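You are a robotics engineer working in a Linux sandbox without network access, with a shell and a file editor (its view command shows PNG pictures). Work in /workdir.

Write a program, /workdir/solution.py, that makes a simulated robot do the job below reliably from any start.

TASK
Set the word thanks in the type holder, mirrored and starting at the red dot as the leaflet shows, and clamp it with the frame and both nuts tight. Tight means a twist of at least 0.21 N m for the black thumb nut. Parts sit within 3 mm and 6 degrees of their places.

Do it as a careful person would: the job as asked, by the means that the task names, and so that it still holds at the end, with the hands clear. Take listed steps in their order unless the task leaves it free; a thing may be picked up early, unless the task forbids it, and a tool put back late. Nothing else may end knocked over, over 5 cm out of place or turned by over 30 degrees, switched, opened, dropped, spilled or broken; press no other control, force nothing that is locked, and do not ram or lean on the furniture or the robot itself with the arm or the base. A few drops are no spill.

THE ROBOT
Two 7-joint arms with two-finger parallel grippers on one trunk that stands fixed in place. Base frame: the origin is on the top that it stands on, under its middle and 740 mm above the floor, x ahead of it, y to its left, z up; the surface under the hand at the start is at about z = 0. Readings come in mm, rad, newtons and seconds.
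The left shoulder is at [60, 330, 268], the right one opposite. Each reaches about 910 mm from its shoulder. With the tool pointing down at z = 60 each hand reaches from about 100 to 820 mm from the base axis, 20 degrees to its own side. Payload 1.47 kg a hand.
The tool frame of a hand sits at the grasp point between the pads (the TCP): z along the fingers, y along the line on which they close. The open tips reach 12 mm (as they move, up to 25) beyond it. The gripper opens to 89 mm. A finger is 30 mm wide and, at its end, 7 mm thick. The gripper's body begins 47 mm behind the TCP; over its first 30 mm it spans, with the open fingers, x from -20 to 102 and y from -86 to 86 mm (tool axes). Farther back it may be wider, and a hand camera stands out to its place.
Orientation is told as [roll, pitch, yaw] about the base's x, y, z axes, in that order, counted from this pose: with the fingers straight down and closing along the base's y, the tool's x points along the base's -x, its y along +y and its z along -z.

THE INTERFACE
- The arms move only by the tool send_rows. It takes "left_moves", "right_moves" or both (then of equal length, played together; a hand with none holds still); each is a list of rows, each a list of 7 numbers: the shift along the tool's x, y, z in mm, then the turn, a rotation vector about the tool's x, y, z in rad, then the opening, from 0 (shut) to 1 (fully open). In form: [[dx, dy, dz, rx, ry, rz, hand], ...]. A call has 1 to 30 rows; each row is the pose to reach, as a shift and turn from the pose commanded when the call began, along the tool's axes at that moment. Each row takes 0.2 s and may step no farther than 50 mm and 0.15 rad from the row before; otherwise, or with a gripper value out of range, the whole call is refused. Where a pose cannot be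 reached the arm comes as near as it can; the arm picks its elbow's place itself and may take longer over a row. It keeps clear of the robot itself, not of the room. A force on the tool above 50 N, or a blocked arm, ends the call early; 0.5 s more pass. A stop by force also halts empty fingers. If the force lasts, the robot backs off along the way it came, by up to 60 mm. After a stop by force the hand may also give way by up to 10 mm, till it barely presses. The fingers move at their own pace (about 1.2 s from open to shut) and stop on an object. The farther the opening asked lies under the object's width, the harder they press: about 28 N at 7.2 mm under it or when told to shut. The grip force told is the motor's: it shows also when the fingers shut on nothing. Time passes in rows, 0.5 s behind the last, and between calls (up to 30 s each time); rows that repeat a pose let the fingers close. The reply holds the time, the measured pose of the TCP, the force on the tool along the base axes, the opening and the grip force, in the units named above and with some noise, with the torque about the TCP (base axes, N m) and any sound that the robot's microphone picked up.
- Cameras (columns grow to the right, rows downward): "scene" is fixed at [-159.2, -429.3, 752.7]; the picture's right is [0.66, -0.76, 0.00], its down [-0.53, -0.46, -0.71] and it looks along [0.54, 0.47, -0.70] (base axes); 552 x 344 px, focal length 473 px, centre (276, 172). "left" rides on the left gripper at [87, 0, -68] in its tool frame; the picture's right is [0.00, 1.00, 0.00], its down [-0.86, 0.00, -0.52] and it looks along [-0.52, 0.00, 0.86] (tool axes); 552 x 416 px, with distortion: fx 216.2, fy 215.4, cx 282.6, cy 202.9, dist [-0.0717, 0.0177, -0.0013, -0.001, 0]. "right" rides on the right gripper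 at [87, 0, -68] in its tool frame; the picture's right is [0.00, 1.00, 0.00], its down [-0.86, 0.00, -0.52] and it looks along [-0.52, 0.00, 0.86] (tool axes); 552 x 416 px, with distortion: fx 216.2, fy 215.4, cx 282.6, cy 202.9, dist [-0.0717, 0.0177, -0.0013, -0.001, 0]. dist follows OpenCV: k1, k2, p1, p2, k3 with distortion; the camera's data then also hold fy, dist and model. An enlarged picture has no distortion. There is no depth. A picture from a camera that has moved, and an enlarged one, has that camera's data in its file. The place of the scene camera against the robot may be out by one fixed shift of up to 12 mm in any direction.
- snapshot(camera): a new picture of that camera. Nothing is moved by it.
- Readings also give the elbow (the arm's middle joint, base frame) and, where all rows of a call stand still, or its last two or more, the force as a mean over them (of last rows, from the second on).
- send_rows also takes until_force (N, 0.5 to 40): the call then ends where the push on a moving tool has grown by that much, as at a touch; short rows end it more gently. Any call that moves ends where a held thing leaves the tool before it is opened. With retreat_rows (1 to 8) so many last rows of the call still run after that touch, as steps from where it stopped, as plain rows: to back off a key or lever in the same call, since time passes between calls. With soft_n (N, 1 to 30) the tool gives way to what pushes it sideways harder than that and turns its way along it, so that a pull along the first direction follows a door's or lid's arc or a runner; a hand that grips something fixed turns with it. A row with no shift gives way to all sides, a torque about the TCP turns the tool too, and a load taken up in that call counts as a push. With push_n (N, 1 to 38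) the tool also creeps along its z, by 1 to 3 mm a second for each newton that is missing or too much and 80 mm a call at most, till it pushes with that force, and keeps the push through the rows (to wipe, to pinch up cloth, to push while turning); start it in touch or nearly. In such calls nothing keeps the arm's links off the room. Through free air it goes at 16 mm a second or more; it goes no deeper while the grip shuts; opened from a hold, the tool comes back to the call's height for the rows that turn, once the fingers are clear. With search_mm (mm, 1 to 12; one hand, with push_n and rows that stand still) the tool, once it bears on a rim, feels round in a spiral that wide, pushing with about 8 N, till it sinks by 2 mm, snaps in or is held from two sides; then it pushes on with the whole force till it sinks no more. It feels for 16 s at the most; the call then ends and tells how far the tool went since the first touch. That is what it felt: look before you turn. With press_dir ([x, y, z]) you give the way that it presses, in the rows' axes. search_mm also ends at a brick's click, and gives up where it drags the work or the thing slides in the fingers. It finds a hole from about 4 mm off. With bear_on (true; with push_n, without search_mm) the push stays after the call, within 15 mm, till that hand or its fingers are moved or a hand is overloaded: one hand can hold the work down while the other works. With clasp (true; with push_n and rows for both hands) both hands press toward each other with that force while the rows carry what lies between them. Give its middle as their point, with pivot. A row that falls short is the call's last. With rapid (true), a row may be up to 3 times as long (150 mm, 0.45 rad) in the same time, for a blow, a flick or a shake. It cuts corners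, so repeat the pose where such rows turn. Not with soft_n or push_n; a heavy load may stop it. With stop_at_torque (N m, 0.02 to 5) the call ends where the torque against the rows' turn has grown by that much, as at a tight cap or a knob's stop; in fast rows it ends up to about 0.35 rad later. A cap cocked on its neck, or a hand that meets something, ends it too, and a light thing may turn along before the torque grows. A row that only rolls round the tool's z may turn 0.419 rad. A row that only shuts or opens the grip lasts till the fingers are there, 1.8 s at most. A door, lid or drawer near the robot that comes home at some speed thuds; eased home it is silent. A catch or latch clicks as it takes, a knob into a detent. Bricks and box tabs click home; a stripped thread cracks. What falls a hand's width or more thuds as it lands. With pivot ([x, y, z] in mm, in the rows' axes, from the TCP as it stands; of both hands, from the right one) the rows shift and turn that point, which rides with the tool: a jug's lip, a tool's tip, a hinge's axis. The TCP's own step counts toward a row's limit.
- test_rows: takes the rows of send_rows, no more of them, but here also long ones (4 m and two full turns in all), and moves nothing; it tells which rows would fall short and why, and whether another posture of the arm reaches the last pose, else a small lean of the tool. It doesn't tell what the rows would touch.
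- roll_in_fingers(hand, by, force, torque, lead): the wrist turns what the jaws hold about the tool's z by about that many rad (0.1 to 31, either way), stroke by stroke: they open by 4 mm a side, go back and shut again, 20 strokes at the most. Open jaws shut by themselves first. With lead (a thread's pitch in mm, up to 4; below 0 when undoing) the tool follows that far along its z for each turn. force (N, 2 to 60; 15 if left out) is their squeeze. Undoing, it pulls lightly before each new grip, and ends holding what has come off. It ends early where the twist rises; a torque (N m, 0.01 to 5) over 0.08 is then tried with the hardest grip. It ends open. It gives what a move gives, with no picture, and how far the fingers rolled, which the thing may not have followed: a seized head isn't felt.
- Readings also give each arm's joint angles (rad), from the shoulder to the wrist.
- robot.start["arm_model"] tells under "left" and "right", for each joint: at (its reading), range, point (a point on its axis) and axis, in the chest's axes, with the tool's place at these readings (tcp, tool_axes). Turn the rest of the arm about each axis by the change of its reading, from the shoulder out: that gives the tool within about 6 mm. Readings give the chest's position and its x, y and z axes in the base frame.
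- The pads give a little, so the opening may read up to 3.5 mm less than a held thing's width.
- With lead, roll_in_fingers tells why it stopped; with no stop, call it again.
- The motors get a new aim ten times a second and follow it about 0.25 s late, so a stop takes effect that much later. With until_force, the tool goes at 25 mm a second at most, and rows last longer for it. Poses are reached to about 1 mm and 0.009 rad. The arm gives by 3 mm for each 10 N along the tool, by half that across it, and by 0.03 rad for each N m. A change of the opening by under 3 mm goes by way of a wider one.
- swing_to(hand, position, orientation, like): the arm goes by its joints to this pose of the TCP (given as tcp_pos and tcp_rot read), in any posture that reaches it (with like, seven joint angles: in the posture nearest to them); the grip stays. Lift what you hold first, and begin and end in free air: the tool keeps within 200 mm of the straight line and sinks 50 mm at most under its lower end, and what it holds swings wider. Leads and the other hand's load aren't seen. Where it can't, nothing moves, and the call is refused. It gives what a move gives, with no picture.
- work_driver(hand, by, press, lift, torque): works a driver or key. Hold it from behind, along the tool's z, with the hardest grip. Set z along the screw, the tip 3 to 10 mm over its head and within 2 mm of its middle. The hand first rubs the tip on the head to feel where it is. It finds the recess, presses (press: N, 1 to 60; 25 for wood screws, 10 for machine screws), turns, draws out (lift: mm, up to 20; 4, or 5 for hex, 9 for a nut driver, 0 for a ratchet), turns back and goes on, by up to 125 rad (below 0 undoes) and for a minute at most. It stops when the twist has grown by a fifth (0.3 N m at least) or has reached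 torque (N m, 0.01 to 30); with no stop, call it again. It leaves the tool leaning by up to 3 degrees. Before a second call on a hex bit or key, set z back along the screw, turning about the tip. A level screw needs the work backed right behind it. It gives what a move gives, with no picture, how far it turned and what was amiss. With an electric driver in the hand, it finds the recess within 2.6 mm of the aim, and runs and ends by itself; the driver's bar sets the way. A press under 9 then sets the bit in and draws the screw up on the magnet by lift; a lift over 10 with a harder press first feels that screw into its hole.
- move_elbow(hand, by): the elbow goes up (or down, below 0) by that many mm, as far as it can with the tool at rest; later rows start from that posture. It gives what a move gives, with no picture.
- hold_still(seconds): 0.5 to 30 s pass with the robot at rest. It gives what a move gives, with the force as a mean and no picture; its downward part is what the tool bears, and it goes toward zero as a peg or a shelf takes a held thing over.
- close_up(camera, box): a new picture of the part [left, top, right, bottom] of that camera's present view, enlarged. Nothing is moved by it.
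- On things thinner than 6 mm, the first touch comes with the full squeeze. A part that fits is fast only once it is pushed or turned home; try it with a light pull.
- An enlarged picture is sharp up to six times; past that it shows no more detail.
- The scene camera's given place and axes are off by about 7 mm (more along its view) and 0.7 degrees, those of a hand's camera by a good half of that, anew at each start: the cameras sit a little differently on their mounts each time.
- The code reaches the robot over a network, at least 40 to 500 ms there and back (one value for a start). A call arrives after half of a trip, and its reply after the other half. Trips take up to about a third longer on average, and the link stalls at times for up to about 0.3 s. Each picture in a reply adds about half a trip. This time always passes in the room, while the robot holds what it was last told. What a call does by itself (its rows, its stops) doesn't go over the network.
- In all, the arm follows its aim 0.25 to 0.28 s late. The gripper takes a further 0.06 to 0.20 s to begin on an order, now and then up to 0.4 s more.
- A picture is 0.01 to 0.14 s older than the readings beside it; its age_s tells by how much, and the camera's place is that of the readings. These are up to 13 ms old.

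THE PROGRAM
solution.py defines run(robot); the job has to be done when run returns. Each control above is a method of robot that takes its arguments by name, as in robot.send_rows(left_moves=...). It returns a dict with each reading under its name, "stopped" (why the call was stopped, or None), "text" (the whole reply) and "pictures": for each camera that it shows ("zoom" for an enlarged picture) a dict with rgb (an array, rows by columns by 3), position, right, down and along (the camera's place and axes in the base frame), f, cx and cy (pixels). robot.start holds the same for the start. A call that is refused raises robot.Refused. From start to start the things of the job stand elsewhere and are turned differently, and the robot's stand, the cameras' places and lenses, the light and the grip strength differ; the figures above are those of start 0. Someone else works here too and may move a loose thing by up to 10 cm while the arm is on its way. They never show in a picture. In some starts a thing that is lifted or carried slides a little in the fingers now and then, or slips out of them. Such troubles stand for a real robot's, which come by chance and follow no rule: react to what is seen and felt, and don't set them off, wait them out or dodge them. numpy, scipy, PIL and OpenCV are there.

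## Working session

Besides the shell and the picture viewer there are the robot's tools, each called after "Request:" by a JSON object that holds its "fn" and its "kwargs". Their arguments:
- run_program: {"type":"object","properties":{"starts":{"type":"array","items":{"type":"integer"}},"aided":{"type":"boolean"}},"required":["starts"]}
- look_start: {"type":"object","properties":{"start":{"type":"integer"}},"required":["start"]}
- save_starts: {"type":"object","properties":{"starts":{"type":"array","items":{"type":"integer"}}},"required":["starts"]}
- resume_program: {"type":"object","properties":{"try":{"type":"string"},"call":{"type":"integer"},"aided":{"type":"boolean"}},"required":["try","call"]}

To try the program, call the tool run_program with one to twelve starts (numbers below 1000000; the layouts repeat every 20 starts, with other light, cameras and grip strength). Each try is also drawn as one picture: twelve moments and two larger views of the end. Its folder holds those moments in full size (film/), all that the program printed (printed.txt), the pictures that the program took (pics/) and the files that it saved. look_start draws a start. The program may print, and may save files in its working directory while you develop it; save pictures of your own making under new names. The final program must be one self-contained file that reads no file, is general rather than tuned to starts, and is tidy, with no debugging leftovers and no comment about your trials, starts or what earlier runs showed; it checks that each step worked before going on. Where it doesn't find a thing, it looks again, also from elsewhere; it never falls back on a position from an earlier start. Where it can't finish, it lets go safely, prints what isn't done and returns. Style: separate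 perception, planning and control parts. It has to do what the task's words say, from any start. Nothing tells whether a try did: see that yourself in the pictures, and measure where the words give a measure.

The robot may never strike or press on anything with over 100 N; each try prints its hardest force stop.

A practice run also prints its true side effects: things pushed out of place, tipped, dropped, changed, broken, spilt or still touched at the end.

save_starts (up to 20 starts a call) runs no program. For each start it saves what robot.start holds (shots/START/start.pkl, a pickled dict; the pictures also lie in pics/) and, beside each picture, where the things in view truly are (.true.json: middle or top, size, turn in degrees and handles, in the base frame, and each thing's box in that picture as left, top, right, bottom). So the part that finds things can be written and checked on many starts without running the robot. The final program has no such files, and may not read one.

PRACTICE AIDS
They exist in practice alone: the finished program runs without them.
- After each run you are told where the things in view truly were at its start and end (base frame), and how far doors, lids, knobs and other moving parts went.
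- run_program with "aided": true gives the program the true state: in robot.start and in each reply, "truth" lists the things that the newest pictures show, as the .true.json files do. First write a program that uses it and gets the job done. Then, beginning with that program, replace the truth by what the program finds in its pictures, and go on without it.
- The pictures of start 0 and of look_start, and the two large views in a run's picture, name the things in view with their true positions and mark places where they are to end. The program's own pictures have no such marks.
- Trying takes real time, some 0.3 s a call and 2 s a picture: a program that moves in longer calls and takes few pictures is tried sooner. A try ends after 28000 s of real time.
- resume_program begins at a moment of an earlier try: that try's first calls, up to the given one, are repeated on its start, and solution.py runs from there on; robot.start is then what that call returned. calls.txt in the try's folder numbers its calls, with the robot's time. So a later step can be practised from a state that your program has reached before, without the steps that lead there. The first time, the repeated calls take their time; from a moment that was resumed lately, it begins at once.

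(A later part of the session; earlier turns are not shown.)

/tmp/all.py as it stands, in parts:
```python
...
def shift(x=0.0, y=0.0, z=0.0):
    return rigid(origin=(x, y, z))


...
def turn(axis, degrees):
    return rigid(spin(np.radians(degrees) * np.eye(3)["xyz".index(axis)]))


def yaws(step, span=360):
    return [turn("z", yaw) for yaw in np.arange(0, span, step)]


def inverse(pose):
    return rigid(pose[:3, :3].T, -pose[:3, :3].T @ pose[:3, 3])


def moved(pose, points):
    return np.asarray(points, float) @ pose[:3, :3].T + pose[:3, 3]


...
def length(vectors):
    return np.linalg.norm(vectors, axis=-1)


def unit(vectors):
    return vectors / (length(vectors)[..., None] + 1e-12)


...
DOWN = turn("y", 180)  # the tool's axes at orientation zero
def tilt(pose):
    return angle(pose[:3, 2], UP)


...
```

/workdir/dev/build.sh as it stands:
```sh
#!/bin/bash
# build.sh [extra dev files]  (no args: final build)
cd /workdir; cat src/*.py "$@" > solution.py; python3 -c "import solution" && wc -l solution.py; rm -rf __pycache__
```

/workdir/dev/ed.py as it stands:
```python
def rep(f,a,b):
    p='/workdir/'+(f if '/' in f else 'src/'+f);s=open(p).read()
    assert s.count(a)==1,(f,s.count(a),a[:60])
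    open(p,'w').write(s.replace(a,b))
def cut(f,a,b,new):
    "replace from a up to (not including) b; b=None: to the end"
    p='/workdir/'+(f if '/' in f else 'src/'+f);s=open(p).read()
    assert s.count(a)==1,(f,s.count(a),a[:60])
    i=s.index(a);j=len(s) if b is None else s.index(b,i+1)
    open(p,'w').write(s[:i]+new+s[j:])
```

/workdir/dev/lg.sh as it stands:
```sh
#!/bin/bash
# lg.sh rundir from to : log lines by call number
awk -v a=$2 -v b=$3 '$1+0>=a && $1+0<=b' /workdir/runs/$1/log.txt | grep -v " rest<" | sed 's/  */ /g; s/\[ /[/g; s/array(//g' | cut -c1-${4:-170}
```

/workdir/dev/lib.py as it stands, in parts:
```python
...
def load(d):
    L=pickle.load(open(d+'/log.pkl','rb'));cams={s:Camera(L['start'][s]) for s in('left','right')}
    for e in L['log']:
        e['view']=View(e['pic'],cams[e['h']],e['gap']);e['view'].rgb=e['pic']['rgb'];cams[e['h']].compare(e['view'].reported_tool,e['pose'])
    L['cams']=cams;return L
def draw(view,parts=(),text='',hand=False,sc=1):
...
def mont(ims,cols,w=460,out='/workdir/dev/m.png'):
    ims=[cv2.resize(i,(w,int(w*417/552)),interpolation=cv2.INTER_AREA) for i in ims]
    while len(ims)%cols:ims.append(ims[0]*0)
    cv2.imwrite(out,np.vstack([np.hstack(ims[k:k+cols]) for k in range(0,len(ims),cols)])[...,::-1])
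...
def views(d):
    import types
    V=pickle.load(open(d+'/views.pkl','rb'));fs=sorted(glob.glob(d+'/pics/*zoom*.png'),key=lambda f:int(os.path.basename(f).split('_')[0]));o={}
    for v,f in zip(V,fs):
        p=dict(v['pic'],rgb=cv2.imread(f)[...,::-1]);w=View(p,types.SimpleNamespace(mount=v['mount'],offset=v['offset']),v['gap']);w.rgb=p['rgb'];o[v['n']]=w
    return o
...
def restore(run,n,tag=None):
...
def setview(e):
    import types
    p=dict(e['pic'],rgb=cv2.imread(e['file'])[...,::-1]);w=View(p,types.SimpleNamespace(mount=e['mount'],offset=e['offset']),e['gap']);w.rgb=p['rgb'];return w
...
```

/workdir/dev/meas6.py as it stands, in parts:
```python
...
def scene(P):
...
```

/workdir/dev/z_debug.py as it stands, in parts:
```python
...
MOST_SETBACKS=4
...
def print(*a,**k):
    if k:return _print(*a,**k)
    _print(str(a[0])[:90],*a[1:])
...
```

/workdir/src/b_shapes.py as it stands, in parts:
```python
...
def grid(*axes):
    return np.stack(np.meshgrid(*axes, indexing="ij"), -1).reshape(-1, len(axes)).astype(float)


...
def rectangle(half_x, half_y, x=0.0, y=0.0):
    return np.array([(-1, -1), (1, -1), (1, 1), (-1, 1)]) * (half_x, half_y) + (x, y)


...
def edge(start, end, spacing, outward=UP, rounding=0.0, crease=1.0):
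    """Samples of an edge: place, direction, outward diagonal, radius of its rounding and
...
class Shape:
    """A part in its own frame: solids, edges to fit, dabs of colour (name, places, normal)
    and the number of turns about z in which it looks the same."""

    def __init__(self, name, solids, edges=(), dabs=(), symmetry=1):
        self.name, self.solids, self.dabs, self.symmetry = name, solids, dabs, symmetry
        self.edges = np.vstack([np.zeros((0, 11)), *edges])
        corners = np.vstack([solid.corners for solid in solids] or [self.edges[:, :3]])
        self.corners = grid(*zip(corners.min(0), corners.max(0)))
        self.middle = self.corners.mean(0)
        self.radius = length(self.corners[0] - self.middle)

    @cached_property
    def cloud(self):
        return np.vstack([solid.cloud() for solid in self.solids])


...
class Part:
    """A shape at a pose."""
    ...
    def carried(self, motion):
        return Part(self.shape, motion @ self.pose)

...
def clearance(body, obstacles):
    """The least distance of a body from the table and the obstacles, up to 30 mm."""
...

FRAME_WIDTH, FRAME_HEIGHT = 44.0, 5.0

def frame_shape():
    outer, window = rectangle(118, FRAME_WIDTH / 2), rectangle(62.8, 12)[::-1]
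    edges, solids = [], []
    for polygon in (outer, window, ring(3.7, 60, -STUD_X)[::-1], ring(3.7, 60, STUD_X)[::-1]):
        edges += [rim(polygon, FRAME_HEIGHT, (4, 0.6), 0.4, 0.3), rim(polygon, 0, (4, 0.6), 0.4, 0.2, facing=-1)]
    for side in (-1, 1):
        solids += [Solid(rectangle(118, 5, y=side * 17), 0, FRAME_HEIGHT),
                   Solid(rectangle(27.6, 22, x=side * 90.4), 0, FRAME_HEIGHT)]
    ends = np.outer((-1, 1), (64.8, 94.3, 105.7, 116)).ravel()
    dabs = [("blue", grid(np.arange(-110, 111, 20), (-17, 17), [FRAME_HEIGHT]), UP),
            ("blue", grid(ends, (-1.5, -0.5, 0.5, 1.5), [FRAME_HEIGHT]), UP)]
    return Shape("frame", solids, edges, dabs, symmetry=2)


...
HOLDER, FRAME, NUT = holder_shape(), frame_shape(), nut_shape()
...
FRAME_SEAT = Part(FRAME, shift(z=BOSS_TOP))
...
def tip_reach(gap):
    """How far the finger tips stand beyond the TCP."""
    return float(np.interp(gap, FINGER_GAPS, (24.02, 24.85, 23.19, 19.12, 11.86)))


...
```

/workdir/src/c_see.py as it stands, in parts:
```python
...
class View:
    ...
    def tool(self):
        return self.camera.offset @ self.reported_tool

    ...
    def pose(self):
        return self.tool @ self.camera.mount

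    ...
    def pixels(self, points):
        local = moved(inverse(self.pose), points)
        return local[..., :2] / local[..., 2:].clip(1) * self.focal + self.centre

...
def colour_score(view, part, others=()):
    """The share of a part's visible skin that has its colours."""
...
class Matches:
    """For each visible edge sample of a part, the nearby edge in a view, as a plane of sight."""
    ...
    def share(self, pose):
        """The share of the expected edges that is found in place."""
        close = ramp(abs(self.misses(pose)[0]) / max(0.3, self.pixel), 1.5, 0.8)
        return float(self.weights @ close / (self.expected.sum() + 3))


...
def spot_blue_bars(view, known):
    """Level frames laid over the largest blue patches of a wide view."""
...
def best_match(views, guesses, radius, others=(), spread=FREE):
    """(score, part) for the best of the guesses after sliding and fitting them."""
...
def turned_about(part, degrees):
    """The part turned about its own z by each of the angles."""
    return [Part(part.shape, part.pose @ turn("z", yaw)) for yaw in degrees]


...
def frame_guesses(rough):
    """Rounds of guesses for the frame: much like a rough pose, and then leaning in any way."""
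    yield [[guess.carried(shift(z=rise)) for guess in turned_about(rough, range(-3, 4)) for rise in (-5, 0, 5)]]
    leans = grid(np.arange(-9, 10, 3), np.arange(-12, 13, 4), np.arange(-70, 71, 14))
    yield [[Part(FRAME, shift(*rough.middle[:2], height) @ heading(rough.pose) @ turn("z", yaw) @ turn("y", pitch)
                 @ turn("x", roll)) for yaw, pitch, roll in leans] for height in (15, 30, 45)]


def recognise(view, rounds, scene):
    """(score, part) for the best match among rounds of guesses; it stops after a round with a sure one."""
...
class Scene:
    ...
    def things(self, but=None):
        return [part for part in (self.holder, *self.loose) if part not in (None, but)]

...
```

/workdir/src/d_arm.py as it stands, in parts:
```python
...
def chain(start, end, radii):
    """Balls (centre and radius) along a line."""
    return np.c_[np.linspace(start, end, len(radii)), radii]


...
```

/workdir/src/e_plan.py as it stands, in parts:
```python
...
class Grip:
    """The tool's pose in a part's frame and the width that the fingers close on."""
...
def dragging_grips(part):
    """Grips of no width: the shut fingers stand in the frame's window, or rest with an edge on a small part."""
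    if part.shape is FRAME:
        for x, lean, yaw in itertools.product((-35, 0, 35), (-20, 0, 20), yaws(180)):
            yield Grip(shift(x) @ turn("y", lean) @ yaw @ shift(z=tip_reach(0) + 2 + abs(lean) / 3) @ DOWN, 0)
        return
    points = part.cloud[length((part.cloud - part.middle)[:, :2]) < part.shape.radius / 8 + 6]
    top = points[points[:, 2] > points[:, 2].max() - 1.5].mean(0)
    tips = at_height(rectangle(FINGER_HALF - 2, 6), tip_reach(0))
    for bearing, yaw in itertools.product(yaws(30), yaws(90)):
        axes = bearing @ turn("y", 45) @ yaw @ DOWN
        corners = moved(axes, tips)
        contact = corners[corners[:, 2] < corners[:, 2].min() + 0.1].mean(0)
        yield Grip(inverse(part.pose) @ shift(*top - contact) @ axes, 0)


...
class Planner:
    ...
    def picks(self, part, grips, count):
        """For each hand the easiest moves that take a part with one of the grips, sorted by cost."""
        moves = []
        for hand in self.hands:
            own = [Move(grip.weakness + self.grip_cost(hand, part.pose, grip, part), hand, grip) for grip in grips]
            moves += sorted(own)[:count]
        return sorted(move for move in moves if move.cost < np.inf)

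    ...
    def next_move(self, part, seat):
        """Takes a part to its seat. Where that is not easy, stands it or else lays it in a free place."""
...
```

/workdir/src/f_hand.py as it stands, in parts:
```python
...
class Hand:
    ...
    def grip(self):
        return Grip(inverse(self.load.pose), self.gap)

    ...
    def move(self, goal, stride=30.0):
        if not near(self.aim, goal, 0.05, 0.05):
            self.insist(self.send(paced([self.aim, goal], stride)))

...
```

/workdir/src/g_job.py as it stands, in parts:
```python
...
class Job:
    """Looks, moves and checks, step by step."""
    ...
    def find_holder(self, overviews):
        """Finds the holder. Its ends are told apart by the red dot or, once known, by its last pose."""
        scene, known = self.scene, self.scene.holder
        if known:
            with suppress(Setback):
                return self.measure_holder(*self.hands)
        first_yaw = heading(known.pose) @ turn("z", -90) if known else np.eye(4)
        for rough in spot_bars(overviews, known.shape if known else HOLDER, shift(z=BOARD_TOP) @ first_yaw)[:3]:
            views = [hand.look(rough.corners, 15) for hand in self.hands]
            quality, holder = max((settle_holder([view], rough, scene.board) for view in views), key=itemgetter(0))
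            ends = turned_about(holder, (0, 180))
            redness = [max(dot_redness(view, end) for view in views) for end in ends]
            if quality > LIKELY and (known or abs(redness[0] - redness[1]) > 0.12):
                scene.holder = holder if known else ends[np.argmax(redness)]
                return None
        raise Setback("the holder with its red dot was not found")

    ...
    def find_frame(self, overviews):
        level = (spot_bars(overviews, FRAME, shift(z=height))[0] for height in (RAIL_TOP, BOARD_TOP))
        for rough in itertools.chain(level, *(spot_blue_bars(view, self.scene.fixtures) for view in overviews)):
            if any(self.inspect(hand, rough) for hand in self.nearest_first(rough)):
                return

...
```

View /workdir/dev/m.png

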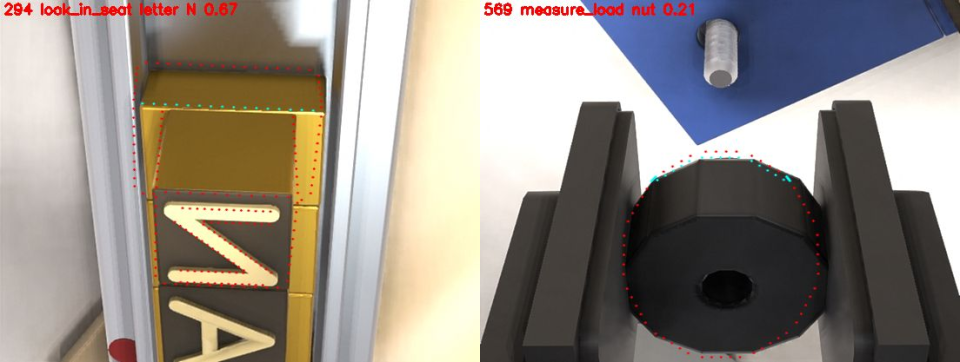

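```bash
cd /workdir/dev; cat >> lib.py <<'E'
class lazyviews:
    def __init__(s,run):
        d='/workdir/runs/'+run;V=pickle.load(open(d+'/views.pkl','rb'));fs=sorted(glob.glob(d+'/pics/*zoom*.png'),key=lambda f:int(os.path.basename(f).split('_')[0]))
        s.E={v['n']:dict(v,file=f) for v,f in zip(V,fs)}
    def __getitem__(s,n):return setview(s.E[n])
    def wide(s):return [n for n,e in s.E.items() if e['pic']['f']<230]
E
cat > t_fr.py <<'E'
from lib import *
ims=[]
for r,n0 in (('036_start80',263),('036_start84',305)):
    V=lazyviews(r);W=[n for n in V.wide() if n>n0][:8];print(W)
    j,S=restore(r,n0)
    for n in W:
        v=V[n];c=v.pixels(j.scene.holder.middle);k=int(150*v.focal/length(v.eye-j.scene.holder.middle))
        im=cv2.resize(cv2.getRectSubPix(draw(v,list(spot_blue_bars(v,j.scene.fixtures))),(int(2*k*552/417),2*k),tuple(c)),(552,417));cv2.putText(im,str(n),(4,20),0,.8,(255,0,0),2);ims.append(im)
mont(ims,4,380)
E
python3 t_fr.py
```

```text
[270, 272, 290, 292, 308, 310, 325, 327]
[312, 314, 328, 330, 344, 346, 364, 366]
```

View /workdir/dev/m.png

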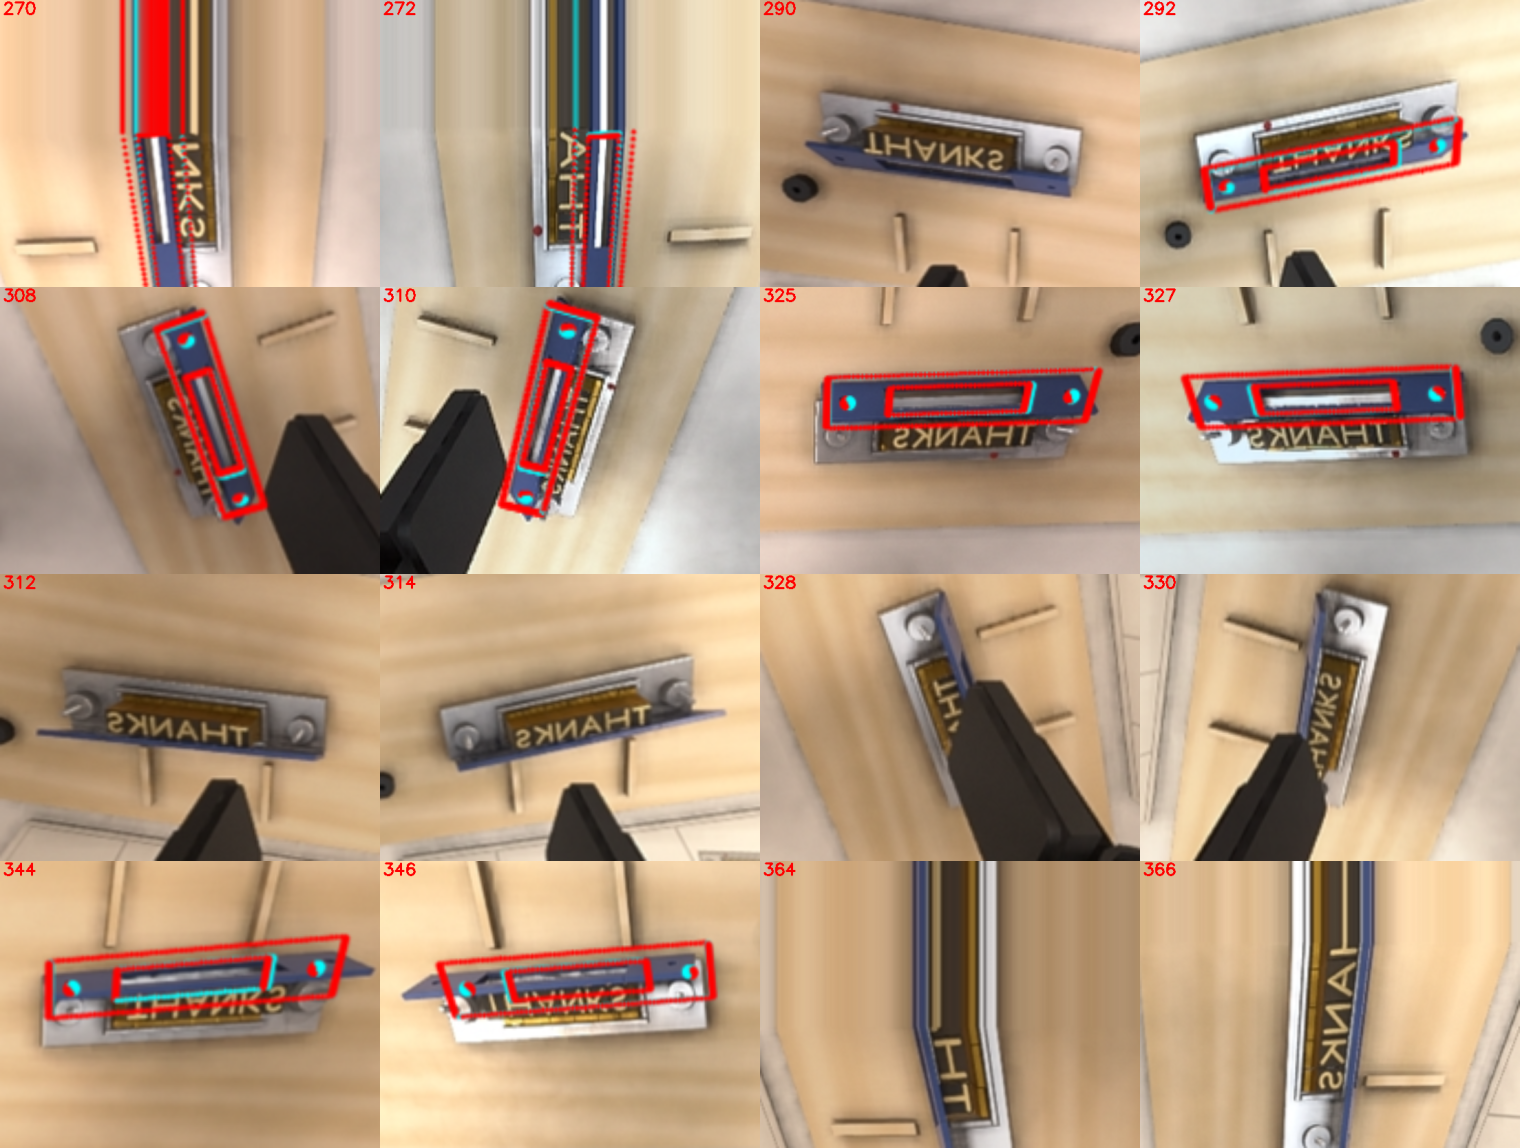

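```bash
cd /workdir/dev; grep -E "SEE inspect frame" ../runs/036_start84/log.txt | cut -c1-110| sed -n 4,26p; cat > t_fr2.py <<'E'
from lib import *
ims=[]
r='036_start84';V=lazyviews(r);j,S=restore(r,305);sc=j.scene;sc.loose=[]
true=Part(FRAME,shift(400,-17,41)@turn('z',-86)@turn('x',-66)@shift(z=-2.5))
SE=[s for s in pickle.load(open('../runs/%s/seen.pkl'%r,'rb')) if s['name']=='frame' and s['who']=='inspect' and 305<s['n']<380]
for s in SE:
    v=V[s['n']];q,p=best_match([v],turned_about(true,(-1,0,1)),8,sc.things())
    print(s['n'],'%.2f'%q,'edges %.2f col %.2f'%(Matches(v,p,sc.things(),.6).share(p.pose),colour_score(v,p,sc.things())),'facing %.2f'%(unit(v.eye-true.middle)@true.pose[:3,2]),p.middle,'%.0f'%tilt(p.pose),v.eye)
    if s['n'] in(319,335,351,355,356,357):ims.append(draw(v,[p],'%d %.2f'%(s['n'],q)))
mont(ims,3)
E
python3 t_fr2.py
```

```text
319   SEE inspect frame -0.04 [404.5 -73.3  15.5   7.3   9.6  93. ] tilt 10.8 cpu 3.8
320   SEE inspect frame -0.00 [391.1 -67.5  31.8   2.2  -1.7  95.6] tilt 2.5 cpu 3.3
321   SEE inspect frame -0.05 [410.4 -66.4   1.5  -1.4  -4.2  95.1] tilt 4.0 cpu 3.7
322   SEE inspect frame 0.02 [405.  -76.7  10.2   4.4   5.6  93.8] tilt 6.3 cpu 3.4
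335   SEE inspect frame -0.03 [389.1 -27.8  20.   -0.5  -9.4  91.2] tilt 8.4 cpu 3.6
336   SEE inspect frame -0.06 [377.3 -10.5  48.9  -6.5  21.9  89.1] tilt 20.6 cpu 3.9
337   SEE inspect frame -0.05 [380.4 -47.7  47.9 -16.2   3.6  88.6] tilt 15.0 cpu 3.9
338   SEE inspect frame -0.06 [380.6 -18.7  39.   -9.9   5.2  92.4] tilt 10.0 cpu 3.3
351   SEE inspect frame -0.04 [380.4 -24.5  13.    3.6  -3.1  93.4] tilt 4.2 cpu 3.8
352   SEE inspect frame 0.07 [378.8 -19.8  20.9 -14.6  -9.6  93.1] tilt 15.6 cpu 4.2
353   SEE inspect frame -0.07 [472.3 -70.4  29.3  -7.5   7.2   3. ] tilt 10.4 cpu 3.6
354   SEE inspect frame -0.10 [470.5 -46.   29.1 -22.1   5.8   1.6] tilt 22.9 cpu 3.1
355   SEE inspect frame 0.01 [380.4 -22.9  25.8 -10.6  -8.   91.7] tilt 11.9 cpu 3.1
356   SEE inspect frame 0.09 [397.5 -15.3  37.3  48.1  55.3  81.2] tilt 66.3 cpu 2.6 ('err', array([-0.2,  1.9
357   SEE inspect frame 0.01 [381.3 -24.   24.5  -1.2   1.   93.1] tilt 1.4 cpu 2.6
358   SEE inspect frame 0.22 [397.7 -18.9  40.2  49.9  53.9  82.6] tilt 66.2 cpu 2.6 ('err', array([-0.1, -1.7
371   SEE inspect frame -0.12 [299.5  20.2  70.5  41.2  12.  174.8] tilt 27.6 cpu 2.6
372   SEE inspect frame -0.12 [295.8  -5.2  46.4  21.1  36.8 162.4] tilt 29.1 cpu 2.7
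373   SEE inspect frame -0.10 [461.3  24.   35.5   1.2   5.5   3.7] tilt 5.6 cpu 2.8
374   SEE inspect frame -0.11 [463.2  -5.8  32.8   8.4   4.8   6.6] tilt 9.7 cpu 2.7
387   SEE inspect frame -0.05 [397.  -72.   26.1   2.3  12.   89.4] tilt 11.0 cpu 2.6
388   SEE inspect frame -0.01 [397.7 -74.6  23.4   7.1   5.7  94.8] tilt 8.1 cpu 2.9
389   SEE inspect frame -0.05 [405.1 -74.    8.4 -22.5 -19.3  91.3] tilt 26.6 cpu 2.7
319 0.00 edges 0.90 col 0.00 facing -0.13 [393.84 -16.46  51.71] 64 [ 194.03 -156.54  385.01]
320 0.00 edges 0.88 col 0.00 facing -0.07 [407.09 -19.53  31.8 ] 66 [200.6  156.86 383.33]
321 0.00 edges 0.96 col 0.00 facing -0.13 [399.75 -15.85  41.22] 66 [ 194.04 -156.55  385.  ]
322 0.00 edges 0.88 col 0.00 facing -0.07 [407.58 -19.94  31.06] 66 [200.6  156.86 383.33]
335 0.00 edges 0.91 col 0.00 facing 0.11 [399.1  -15.45  41.04] 67 [ 316.89 -272.76  384.54]
336 0.00 edges 0.97 col 0.00 facing 0.18 [401.53 -18.59  42.44] 66 [314.35 266.62 383.55]
337 0.00 edges 0.91 col 0.00 facing 0.11 [399.11 -15.23  40.89] 67 [ 316.89 -272.76  384.54]
338 0.00 edges 0.97 col 0.00 facing 0.18 [401.54 -18.69  42.26] 66 [314.34 266.72 383.55]
351 0.00 edges 0.94 col 0.00 facing 0.29 [400.55 -17.05  42.23] 66 [ 376.89 -170.24  384.29]
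352 0.29 edges 0.88 col 0.33 facing 0.32 [400.14 -20.37  38.39] 66 [371.25 170.8  383.91]
353 0.00 edges 0.96 col 0.00 facing 0.29 [400.69 -17.06  42.05] 66 [ 376.88 -170.24  384.29]
354 0.28 edges 0.81 col 0.34 facing 0.32 [399.76 -14.51  41.  ] 66 [371.25 170.79 383.91]
355 0.00 edges 0.94 col 0.00 facing 0.29 [400.51 -17.19  42.65] 66 [ 376.88 -170.24  384.28]
356 0.25 edges 0.90 col 0.27 facing 0.32 [400.17 -20.24  38.73] 66 [371.25 170.78 383.91]
357 0.00 edges 0.94 col 0.00 facing 0.29 [400.59 -17.14  42.22] 66 [ 376.88 -170.24  384.28]
358 0.24 edges 0.90 col 0.27 facing 0.32 [400.21 -20.39  38.24] 66 [371.24 170.77 383.91]
371 0.00 edges 0.81 col 0.00 facing 0.11 [398.17 -15.29  44.76] 68 [290.37  75.24 369.85]
372 0.00 edges 0.92 col 0.00 facing 0.09 [396.64 -12.54  49.36] 67 [289.85 -69.19 369.26]
373 0.00 edges 0.81 col 0.00 facing 0.11 [398.05 -15.18  45.01] 68 [290.37  75.24 369.85]
374 0.00 edges 0.92 col 0.00 facing 0.09 [396.44 -12.13  49.88] 67 [289.85 -69.19 369.26]
```

View /workdir/dev/m.png

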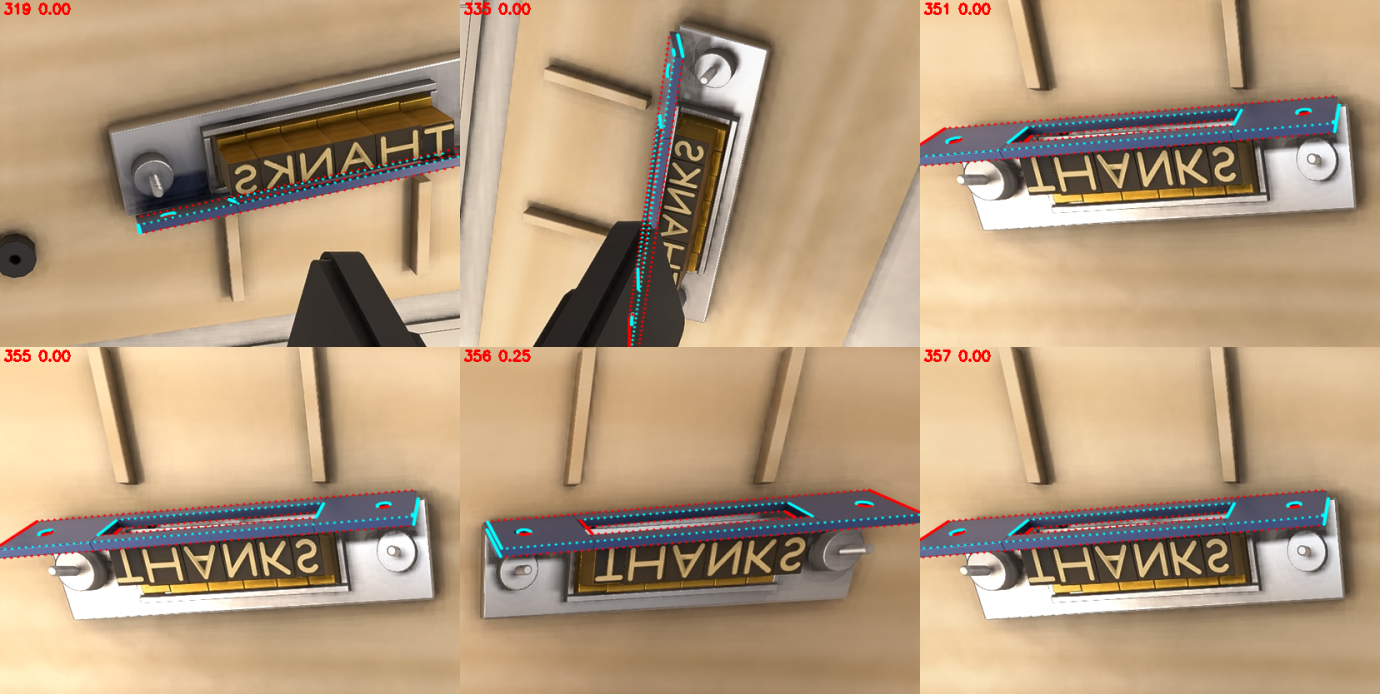

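```bash
cd /workdir; python3 - <<'E'
exec(open('/workdir/dev/ed.py').read())
rep('b_shapes.py','''    return Shape("frame", solids, edges, dabs, symmetry=2)''','''    dabs += [("blue", grid(np.arange(-115, 116, 2), [side * FRAME_WIDTH / 2], [FRAME_HEIGHT / 2]), (0, 0.35 * side, 0))
             for side in (-1, 1)]
    return Shape("frame", solids, edges, dabs, symmetry=2)''')
rep('b_shapes.py','''    """A part in its own frame: solids, edges to fit, dabs of colour (name, places, normal)
    and the number of turns about z in which it looks the same."""''','''    """A part in its own frame: solids, edges to fit, dabs of colour and the number of turns about z in which
    it looks the same. A dab is (colour, places, normal); the shorter its normal, the more squarely it must be seen."""''')
rep('g_job.py','''        for rough in itertools.chain(level, *(spot_blue_bars(view, self.scene.fixtures) for view in overviews)):''','''        blue = (bar for view in overviews for bar in spot_blue_bars(view, self.scene.fixtures))
        by_holder = (FRAME_SEAT.carried(self.scene.holder.pose @ shift(y=aside)) for aside in (-25, 25))
        for rough in itertools.chain(level, blue, by_holder):''')
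rep('g_job.py','''        with suppress(Setback):
            if hand.aim[2, 3] < 100:
                hand.move(hand.aim @ shift(z=-45), stride=8)
''','''        drawn_back = hand.aim @ shift(z=-45 * (hand.aim[2, 3] < 100))
        for _ in range(2):  # the late report of a slip may cut the first move short
            with suppress(Setback):
                hand.move(drawn_back, stride=8)
''')
rep('e_plan.py','''            yield Grip(shift(x) @ turn("y", lean) @ yaw @ shift(z=tip_reach(0) + 2 + abs(lean) / 3) @ DOWN, 0)
''','''            yield Grip(shift(x) @ turn("y", lean) @ yaw @ shift(z=tip_reach(0) + 2 + abs(lean) / 3) @ DOWN, 0)
        downhill = -np.sign(part.pose[2, 1])
        for x, roll, yaw in itertools.product((-35, 0, 35), range(15, round(tilt(part.pose)), 10), yaws(180)):
            sill = shift(x, downhill * WINDOW_WIDTH / 2, FRAME_HEIGHT) @ turn("x", downhill * roll)
            yield Grip(sill @ shift(0, downhill * 2, tip_reach(0)) @ yaw @ DOWN, 0)
''')
rep('e_plan.py','''    """Grips of no width: the shut fingers stand in the frame's window, or rest with an edge on a small part."""''','''    """Grips of no width: the shut fingers stand in the frame's window or, where it leans, on the window's sill.
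    On a small part they rest with an edge."""''')
rep('b_shapes.py','FRAME_WIDTH, FRAME_HEIGHT = 44.0, 5.0','FRAME_WIDTH, FRAME_HEIGHT, WINDOW_WIDTH = 44.0, 5.0, 24.0')
rep('b_shapes.py','rectangle(62.8, 12)[::-1]','rectangle(62.8, WINDOW_WIDTH / 2)[::-1]')
E
cd dev; cat > t_fr3.py <<'E'
from lib import *
import time
if sys.argv[1]=='see':
  for r,n0,ns in (('036_start84',305,(319,320,335,336,351,352,356)),('036_start80',263,(277,278,297,298))):
    V=lazyviews(r);j,S=restore(r,n0);sc=j.scene;sc.loose=[]
    for n in ns:
        for a in (-25,25):
            q,p=recognise(V[n],frame_guesses(FRAME_SEAT.carried(sc.holder.pose@shift(y=a))),sc);print(r,n,a,'%.2f'%q,p.middle,'%.0f'%tilt(p.pose))
else:
  for r,n0,pose in (('036_start84',305,shift(400,-17,41)@turn('z',-86)@turn('x',-66)@shift(z=-2.5)),('036_start80',263,shift(350,1,26)@turn('z',-88)@turn('x',-46)@shift(z=-2.5))):
    j,S=restore(r,n0);sc=j.scene;p=Part(FRAME,pose);sc.loose=[x for x in sc.loose if x.shape is not FRAME]+[p];P=j.planner
    print(r,moved(inverse(sc.holder.pose),p.middle),clearance(p,[sc.holder,sc.board]),clearance(p,sc.fixtures))
    print([(m.hand.side,round(m.cost,2),round(tilt(p.pose@m.grip.tool@DOWN))) for m in P.picks(p,list(dragging_grips(p)),4)])
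    t=time.time()
    try:m=P.next_move(p,FRAME_SEAT);print(m.hand.side,m.cost,m.grip.width,m.grip.tool[:3,3],tilt(p.pose@m.grip.tool@DOWN),(m.goal-p.pose)[:3,3],time.time()-t)
    except Setback as e:print(e)
E
python3 t_fr3.py see > o1.txt 2>&1 & python3 t_fr3.py plan; wait; cat o1.txt
```

```text
036_start84 [  3.03 -21.36  33.13] -0.014782791742998569 7.501408901620437
[('right', np.float64(0.44), 21), ('right', np.float64(0.47), 11), ('left', np.float64(0.51), 21), ('left', np.float64(0.52), 21), ('right', np.float64(0.54), 21), ('left', np.float64(0.55), 11), ('left', np.float64(0.56), 11), ('right', np.float64(0.57), 11)]
right 1.8816660071351488 5.0 [ 77.82 -39.32   2.5 ] 28.06466815959637 [ -29.46 -255.4   -17.84] 9.89075779914856
036_start80 [ 4.39 28.07 18.11] -0.7136149858554095 8.437878466402184
[('right', np.float64(0.8), 21), ('left', np.float64(0.84), 21), ('left', np.float64(0.85), 31), ('left', np.float64(0.85), 21), ('left', np.float64(0.86), 21), ('right', np.float64(0.87), 21), ('right', np.float64(0.89), 31), ('right', np.float64(0.89), 21)]
right 4.302252656033975 0 [35.    3.66 27.61] 21.00000000000002 [39.23  7.8   0.  ] 17.663560152053833
036_start84 319 -25 0.79 [420.63 -12.7   14.75] 57
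036_start84 319 25 -0.11 [364.64 -22.32  38.31] 7
036_start84 320 -25 0.80 [417.04 -21.87  18.63] 61
036_start84 320 25 -0.15 [366.67 -11.78  36.09] 3
036_start84 335 -25 0.06 [413.77  -7.2   21.24] 70
036_start84 335 25 -0.15 [370.52 -26.01  33.09] 2
036_start84 336 -25 -0.09 [382.46   4.64  52.61] 15
036_start84 336 25 -0.09 [369.69   6.84  59.18] 6
036_start84 351 -25 0.56 [401.32 -32.18  47.64] 67
036_start84 351 25 -0.12 [372.99 -23.58  27.93] 7
036_start84 352 -25 0.34 [396.21   2.06  50.89] 70
036_start84 352 25 -0.06 [372.14  -5.65  35.77] 16
036_start84 356 -25 0.23 [399.96 -18.84  41.25] 66
036_start84 356 25 -0.06 [372.18  -5.28  36.17] 16
036_start80 277 -25 -0.08 [315.9    7.4   24.31] 18
036_start80 277 25 0.92 [350.4    3.95  26.38] 46
036_start80 278 -25 0.10 [315.3    1.51   9.01] 19
036_start80 278 25 0.93 [350.63   1.34  25.65] 46
036_start80 297 -25 -0.15 [315.5    5.64  31.44] 5
036_start80 297 25 0.48 [355.08  -0.9   10.07] 68
036_start80 298 -25 -0.07 [313.34  -5.6   42.43] 3
036_start80 298 25 0.34 [345.81   2.92  16.24] 79
```

```bash
cd /workdir; cat > dev/z_stop.py <<'E'


_fill=Job.fill
def _fill2(s,seat):
    if seat.shape is NUT:raise KeyboardInterrupt('frame seated')
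    return _fill(s,seat)
Job.fill=_fill2;MOST_SETBACKS=4
E
echo '036_start8[04]' > dev/resume.txt; dev/build.sh dev/z_debug.py dev/z_resume.py dev/z_stop.py
```

```text
2280 solution.py
```

Request:
{"fn": "resume_program", "kwargs": {"try": "036_start80", "call": 263, "aided": true}}

```text
start 80: the program ran to its end; ended at 794 s after 203 calls; force stops 0; side effects: none; picture: runs/041_start80/film.png
truly, at the start (base frame, mm): type holder middle [322.0, 4.0, 30.0], turned -88.0 degrees; letter t type middle [357.0, 155.0, 25.0], turned 7.0 degrees; letter h type middle [266.0, -173.0, 25.0], turned 129.0 degrees; letter a type middle [288.0, 214.0, 25.0], turned 137.0 degrees; letter n type middle [331.0, -203.0, 25.0], turned 18.0 degrees; letter k type middle [422.0, 245.0, 25.0], turned -11.0 degrees; letter s type middle [221.0, 236.0, 25.0], turned -110.0 degrees; blue clamp frame middle [447.0, 8.0, 21.0], turned -88.0 degrees; black thumb nut middle [398.0, -148.0, 15.0], turned 16.0 degrees; black thumb nut middle [408.0, -269.0, 15.0], turned -13.0 degrees; leaflet middle [639.0, -3.0, 133.0], turned -90.0 degrees; type project board middle [362.0, 5.0, 9.0], turned -88.0 degrees
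truly, at the end (base frame, mm): type holder middle [322.0, 4.0, 30.0], turned -88.0 degrees; letter t type middle [323.0, -49.0, 37.0], turned -88.0 degrees; letter h type middle [323.0, -28.0, 37.0], turned 92.0 degrees; letter a type middle [322.0, -5.0, 37.0], turned -88.0 degrees; letter n type middle [322.0, 17.0, 37.0], turned 92.0 degrees; letter k type middle [321.0, 37.0, 37.0], turned -88.0 degrees; letter s type middle [320.0, 56.0, 37.0], turned -88.0 degrees; blue clamp frame middle [350.0, 1.0, 26.0], turned -88.0 degrees; black thumb nut middle [398.0, -148.0, 15.0], turned 16.0 degrees; black thumb nut middle [408.0, -269.0, 15.0], turned -13.0 degrees; type project board middle [362.0, 5.0, 9.0], turned -88.0 degrees; leaflet middle [639.0, -3.0, 133.0], turned -90.0 degrees
Setback: no hand can reach the frame where it is.
CRASH KeyboardInterrupt('dev time limit')
```

Request:
{"fn": "resume_program", "kwargs": {"try": "036_start84", "call": 305, "aided": true}}

```text
start 84: the program ran to its end; ended at 872 s after 229 calls; force stops 0; side effects: none; picture: runs/042_start84/film.png
truly, at the start (base frame, mm): type holder middle [379.0, -21.0, 30.0], turned 93.0 degrees; letter t type middle [431.0, 133.0, 25.0], turned -53.0 degrees; letter h type middle [243.0, -215.0, 25.0], turned -27.0 degrees; letter a type middle [274.0, 74.0, 25.0], turned -103.0 degrees; letter n type middle [235.0, -275.0, 25.0], turned -114.0 degrees; letter k type middle [395.0, 186.0, 25.0], turned -29.0 degrees; letter s type middle [281.0, 239.0, 25.0], turned -131.0 degrees; blue clamp frame middle [459.0, -14.0, 21.0], turned -90.0 degrees; black thumb nut middle [433.0, -214.0, 15.0], turned 166.0 degrees; black thumb nut middle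 [416.0, -387.0, 7.0], turned 99.0 degrees; type project board middle [374.0, -14.0, 9.0], turned -90.0 degrees; leaflet middle [641.0, -1.0, 133.0], turned -90.0 degrees
truly, at the end (base frame, mm): type holder middle [379.0, -21.0, 30.0], turned 93.0 degrees; letter t type middle [376.0, 32.0, 37.0], turned 93.0 degrees; letter h type middle [377.0, 11.0, 37.0], turned -87.0 degrees; letter a type middle [378.0, -13.0, 37.0], turned 93.0 degrees; letter n type middle [380.0, -34.0, 37.0], turned 93.0 degrees; letter k type middle [381.0, -54.0, 37.0], turned 93.0 degrees; letter s type middle [382.0, -73.0, 37.0], turned 93.0 degrees; blue clamp frame middle [378.0, -21.0, 35.0], turned -87.0 degrees; black thumb nut middle [433.0, -214.0, 15.0], turned 166.0 degrees; black thumb nut middle [416.0, -387.0, 7.0], turned 99.0 degrees; type project board middle [374.0, -14.0, 9.0], turned -90.0 degrees; leaflet middle [641.0, -1.0, 133.0], turned -90.0 degrees
Setback: no hand can reach the frame where it is.
Setback: the frame is no longer where it was.
Setback: the frame has slipped out of the fingers.
CRASH KeyboardInterrupt('frame seated')
```

```bash
cd /workdir; for r in 041_start80 042_start84; do dev/lg.sh $r 0 2000 170 | grep -E "frame|SETB|drag|stopped" | head -45; echo; done
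```

```text
resumed /workdir/runs/036_start80/states.pkl 263 the frame has slipped out of the fingers 0.9403124237432883
275 SEE look_in_seat frame 0.16 [-2.9 -1.4 24. 0. -0. 0.6] tilt 0.0 cpu 0.3
276 SEE look_in_seat frame 0.19 [3.3 0.8 24. -0. -0. -0.2] tilt 0.0 cpu 0.3
277 SEE inspect frame 0.73 [346.5 1.6 23. 36.2 37.2 86. ] tilt 46.8 cpu 3.6 ('err', [-1.7, 0.7, -1.3]))
279 PLAN frame [348.3 1.7 24.7] right cost 4.52 w 0 weak 0.00 tooltilt 22 ([385.7, 9.4, 23. ]), 47) cpu 10.7
286 SEE inspect frame 0.86 [348.2 2. 23.6 34.9 36. 86.5] tilt 45.2 cpu 0.4 ('err', [-0.1, 1. , -0.6]))
287 433 set_gap<drag r [395.7 -32.2 104.6] F [0.1 -0.2 0. ] Tz -0.01 gap 0.0 22.0 
288 435 move<drag r [371.5 -32.3 48.7] F [0.1 0.2 0. ] Tz 0.01 gap 0.0 22.6 
289 438 feel<drag r [372.1 -32.6 40.4] F [0.2 -0.6 -0.3] Tz -0.02 gap 0.0 22.8 stopped in row 11 (right hand): touch
290 440 press<drag r [408.2 -25.2 32.2] F [-3.1 -2.3 4.5] Tz 0.03 gap 0.0 22.4 
291 442 move<drag r [433.7 -24.9 97.1] F [0.4 -0.7 -0.2] Tz 0.01 gap 0.0 22.6 
293 SEE inspect frame 0.32 [387.4 -1.8 48.8 -40.5 -57.3 64.3] tilt 66.0 cpu 3.0
308 SEE look_in_seat frame 0.13 [0.8 1. 24. 0. 0. 0.2] tilt 0.0 cpu 0.2
309 SEE look_in_seat frame 0.26 [1.8 1. 24.1 0. -0. 0.4] tilt 0.0 cpu 0.2
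310 SEE inspect frame 0.03 [325.8 6.6 34.9 -8.5 3. 90.9] tilt 8.1 cpu 2.4
311 SEE inspect frame 0.17 [327.8 4.6 20.3 -3.1 1.6 91.9] tilt 3.2 cpu 2.5
312 SEE inspect frame 0.12 [323.1 3.9 53.8 -4. 7.3 92. ] tilt 7.4 cpu 2.5
313 SEE inspect frame 0.17 [323.3 4.8 23.4 -11. -2.4 91.7] tilt 10.1 cpu 2.5
314 SEE inspect frame 0.07 [362.7 9. -9. 51. 55.5 77.2] tilt 68.8 cpu 2.4
315 SEE inspect frame 0.35 [335.1 56. 44.4 53. 58.3 81.3] tilt 71.0 cpu 2.3
316 SEE inspect frame 0.20 [355.9 -37.1 42.5 58.1 55.2 86.5] tilt 71.3 cpu 2.3
317 SEE inspect frame 0.08 [352. -27.9 33.1 43.3 61.4 60.8] tilt 71.0 cpu 2.3
318 SEE inspect frame -0.15 [315.6 5. 33.9 -3.1 -2.6 -88.5] tilt 3.6 cpu 2.1
319 SEE inspect frame 0.13 [314.8 3.5 21.3 17.5 -17.5 -86.9] tilt 22.4 cpu 2.1
320 SEE inspect frame 0.77 [348.5 3.1 22.9 -36.3 35.9 -83.2] tilt 46.4 cpu 2.2 ('err', [0.3, 2.1, -1.4]))
322 PLAN frame [350.3 3.1 24.6] left cost 4.61 w 0 weak 0.00 tooltilt 21 ([387.8, 10.9, 22.9]), 46) cpu 7.8
328 SEE inspect frame 0.91 [349.4 -0.1 26.5 -35.3 34.6 -83.5] tilt 44.9 cpu 0.3 ('err', [1.1, -1.1, 2.2]))
329 521 set_gap<drag l [396.7 4.3 104.2] F [0.5 0.6 0. ] Tz 0.01 gap 0.0 22.5 
330 523 move<drag l [370.9 0.6 51.2] F [-0.6 1. 0. ] Tz 0.0 gap 0.0 22.6 
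331 526 feel<drag l [371.7 0.8 40.4] F [0.3 0.4 0.8] Tz 0.01 gap 0.0 22.7 stopped in row 13 (left hand): touch
332 529 press<drag l [408.5 10.8 32. ] F [-3.9 -0.8 5.5] Tz 0.02 gap 0.0 22.5 
333 531 move<drag l [434.5 11.9 95.8] F [-0.2 0.2 0. ] Tz -0.01 gap 0.0 22.9 
335 SEE inspect frame 0.02 [372.5 29.1 36.9 -50.3 48.5 -78.3] tilt 63.8 cpu 2.2
347 SEE look_in_seat frame 0.05 [-2.7 -1.8 24. -0. -0. -0.7] tilt 0.0 cpu 0.2
348 SEE look_in_seat frame 0.12 [2.9 -3. 24. -0. 0. -0.2] tilt 0.0 cpu 0.2
349 SEE inspect frame 0.63 [345.5 4.8 13.6 47.7 57. 72.3] tilt 68.6 cpu 2.4 ('err', [-2.2, 3.9, -11.5]))
351 SETBACK no hand can reach the frame where it is
360 SEE look_in_seat frame 0.16 [-6.8 -1.5 24. 0. 0.1 0. ] tilt 0.1 cpu 0.2
361 SEE look_in_seat frame 0.15 [6.2 1.1 24. 0. 0. -0.1] tilt 0.0 cpu 0.2
362 SEE inspect frame 0.77 [347.4 -1.3 24.2 35.6 37.3 85.8] tilt 46.5 cpu 2.5 ('err', [-0.8, -2.3, -0.1]))
364 PLAN frame [349.2 -1.3 25.9] left cost 4.49 w 0 weak 0.00 tooltilt 22 ([386.6, 6.5, 24.2]), 47) cpu 8.4
370 SEE inspect frame 0.79 [347.3 0.4 23.5 34.3 36. 86.3] tilt 44.8 cpu 0.3 ('err', [-1. , -0.5, -0.7]))
371 605 set_gap<drag l [394.8 35.5 105.5] F [-0.1 0.5 0.7] Tz -0.01 gap 0.0 20.6 
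372 607 move<drag l [368.3 36.2 48. ] F [0.4 0.8 0.2] Tz -0.02 gap 0.0 21.0 
373 609 feel<drag l [368. 36.4 41.3] F [0.3 0.4 0.8] Tz 0.01 gap 0.0 20.9 stopped in row 10 (left hand): touch

resumed /workdir/runs/036_start84/states.pkl 305 the frame has slipped out of the fingers 0.6162277660168194
317 SEE look_in_seat frame 0.11 [5.5 1.7 23.9 -0. -0. -0.4] tilt 0.0 cpu 0.2
318 SEE look_in_seat frame 0.10 [-2. -0.4 24. -0. -0. -0.1] tilt 0.0 cpu 0.2
319 SEE inspect frame -0.02 [381. -27.2 27. 0.7 0.9 94.1] tilt 1.0 cpu 2.3
320 SEE inspect frame -0.03 [375.5 -1.9 37. 14.4 -13.6 92.5] tilt 17.7 cpu 2.3
321 SEE inspect frame -0.08 [472. -69.1 30.9 -9.4 -0.8 -177. ] tilt 6.1 cpu 2.3
322 SEE inspect frame -0.11 [469.6 -42.6 27.3 -12.6 -27.7 -176.1] tilt 19.6 cpu 2.3
323 SEE inspect frame 0.77 [398. -20.8 42.2 51. 53.5 83.2] tilt 66.5 cpu 2.2 ('err', [0.2, -3.7, 2.2]))
325 PLAN frame [400.2 -20.7 43.2] left cost 2.17 w 5.0 weak 0.12 tooltilt 24 ([265.7, 5.2, 22.1]), 40) cpu 3.4
331 SEE inspect frame -0.07 [414.8 -47.9 15.1 55. 51.9 92.6] tilt 66.3 cpu 2.1
342 SEE look_in_seat frame 0.04 [5.2 2.7 24. -0. -0. -0.9] tilt 0.0 cpu 0.2
343 SEE look_in_seat frame 0.00 [3. 2. 24. 0. -0. 0.2] tilt 0.0 cpu 0.2
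344 SEE inspect frame -0.09 [461.2 33. 35.6 0.8 4.5 4. ] tilt 4.6 cpu 2.4
345 SEE inspect frame -0.10 [465.4 14.4 25.5 9.7 0.6 5.8] tilt 9.8 cpu 2.4
346 SEE inspect frame -0.12 [294.9 12.5 64.3 -32.9 -9.1 -175.5] tilt 22.0 cpu 2.3
347 SEE inspect frame -0.10 [294.6 -0.5 47.6 23.5 36.4 166.2] tilt 29.2 cpu 2.4
348 SEE inspect frame 0.95 [395.4 -10.4 40.8 53.2 57.4 80.9] tilt 70.7 cpu 2.2 ('err', [-2.2, 6.8, 0.6]))
350 PLAN frame [397.8 -10.2 41.6] right cost 1.88 w 5.0 weak 0.32 tooltilt 21 ([368.3, -272.6, 22.1]), 40) cpu 3.7
356 SEE inspect frame 0.60 [396.2 2.1 40.2 45.9 56.7 76.5] tilt 66.8 cpu 2.5
356 PLAN frame [398.5 2.3 41.2] right cost 1.90 w 5.0 weak 0.67 tooltilt 24 ([368.3, -272.6, 22.1]), 40) cpu 5.6
359 SEE inspect frame 0.97 [397.1 -8.4 41. 49.5 53.8 82.2] tilt 66.0 cpu 0.3 ('err', [-0.6, 8.7, 1. ]))
359 PLAN frame [399.4 -8.3 42. ] left cost 2.21 w 5.0 weak 0.35 tooltilt 24 ([265.7, 5.2, 22.1]), 40) cpu 4.9
375 SEE inspect frame 0.00 [397.4 -14.8 40.5 50. 54.2 82.4] tilt 66.5 cpu 2.2 ('err', [-0.3, 2.4, 0.5]))
390 SEE look_in_seat frame 0.00 [4.2 -0.7 24. 0. 0. 0.4] tilt 0.0 cpu 0.2
391 SEE look_in_seat frame 0.03 [-7.4 2.3 24. -0. 0. -1.1] tilt 0.0 cpu 0.2
392 SEE inspect frame 0.36 [423.7 -72.8 12.5 46.4 44.9 91.1] tilt 57.2 cpu 2.3
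393 SEE inspect frame 0.31 [422. -64.5 7.4 37.8 57.6 62.6] tilt 65.0 cpu 2.2
394 SEE inspect frame 0.80 [397. -17.2 40.9 50.5 54. 82.9] tilt 66.6 cpu 2.1 ('err', [-0.7, 0. , 0.9]))
396 PLAN frame [399.3 -17. 41.9] right cost 1.90 w 5.0 weak 0.02 tooltilt 24 ([368.3, -272.6, 22.1]), 40) cpu 3.3
406 SEE inspect frame 0.97 [397.4 -16.5 40.4 50.8 54.6 82.3] tilt 67.2 cpu 0.3 ('err', [-0.3, 0.7, 0.4]))
409 SEE sees frame 0.70 moved [-8.9 40.7 2.8]
413 TRUTH blue clamp frame [380. -13. 90.] yaw -86.0 tilt 67
414 TRUTH blue clamp frame [313. -13. 60.] yaw -86.0 tilt 67
415 TRUTH blue clamp frame [356. -89. 94.] yaw -119.0 tilt 65
416 TRUTH blue clamp frame [376. -243. 69.] yaw -169.0 tilt 46
417 TRUTH blue clamp frame [366. -275. 46.] yaw 180.0 tilt 40
419 SEE measure_load frame 0.69 [82.2 -2.8 16. 8.2 -123.3 123.3] tilt 90.0 cpu 1.1 ('err', [-0.1, -0.7, -0.3]))
421 TRUTH blue clamp frame [367. -274. 30.] yaw 180.0 tilt 40
422 TRUTH blue clamp frame [368. -274. 24.] yaw 180.0 tilt 40
422 708 feel<put_down r [288.9 -254. 40.4] F [-0.2 -0.6 0.6] Tz 0.0 gap 4.8 27.2 stopped in row 8 (right hand): touch
424 TRUTH blue clamp frame [369. -261. 11.] yaw 177.0 tilt 0
426 SEE inspect frame 0.72 [361.8 -263.2 6. -1.4 -1.7 -1.1] tilt 2.2 cpu 2.3 ('err', [-7.2, -2.1, -2.5]))
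426 SETBACK no hand can reach the frame where it is
440 SEE look_in_seat frame 0.00 [0.9 -2. 24. 0. -0. -1.3] tilt 0.0 cpu 0.2
441 SEE look_in_seat frame 0.00 [-5. -2.8 24. -0. -0. -0.4] tilt 0.0 cpu 0.2
```

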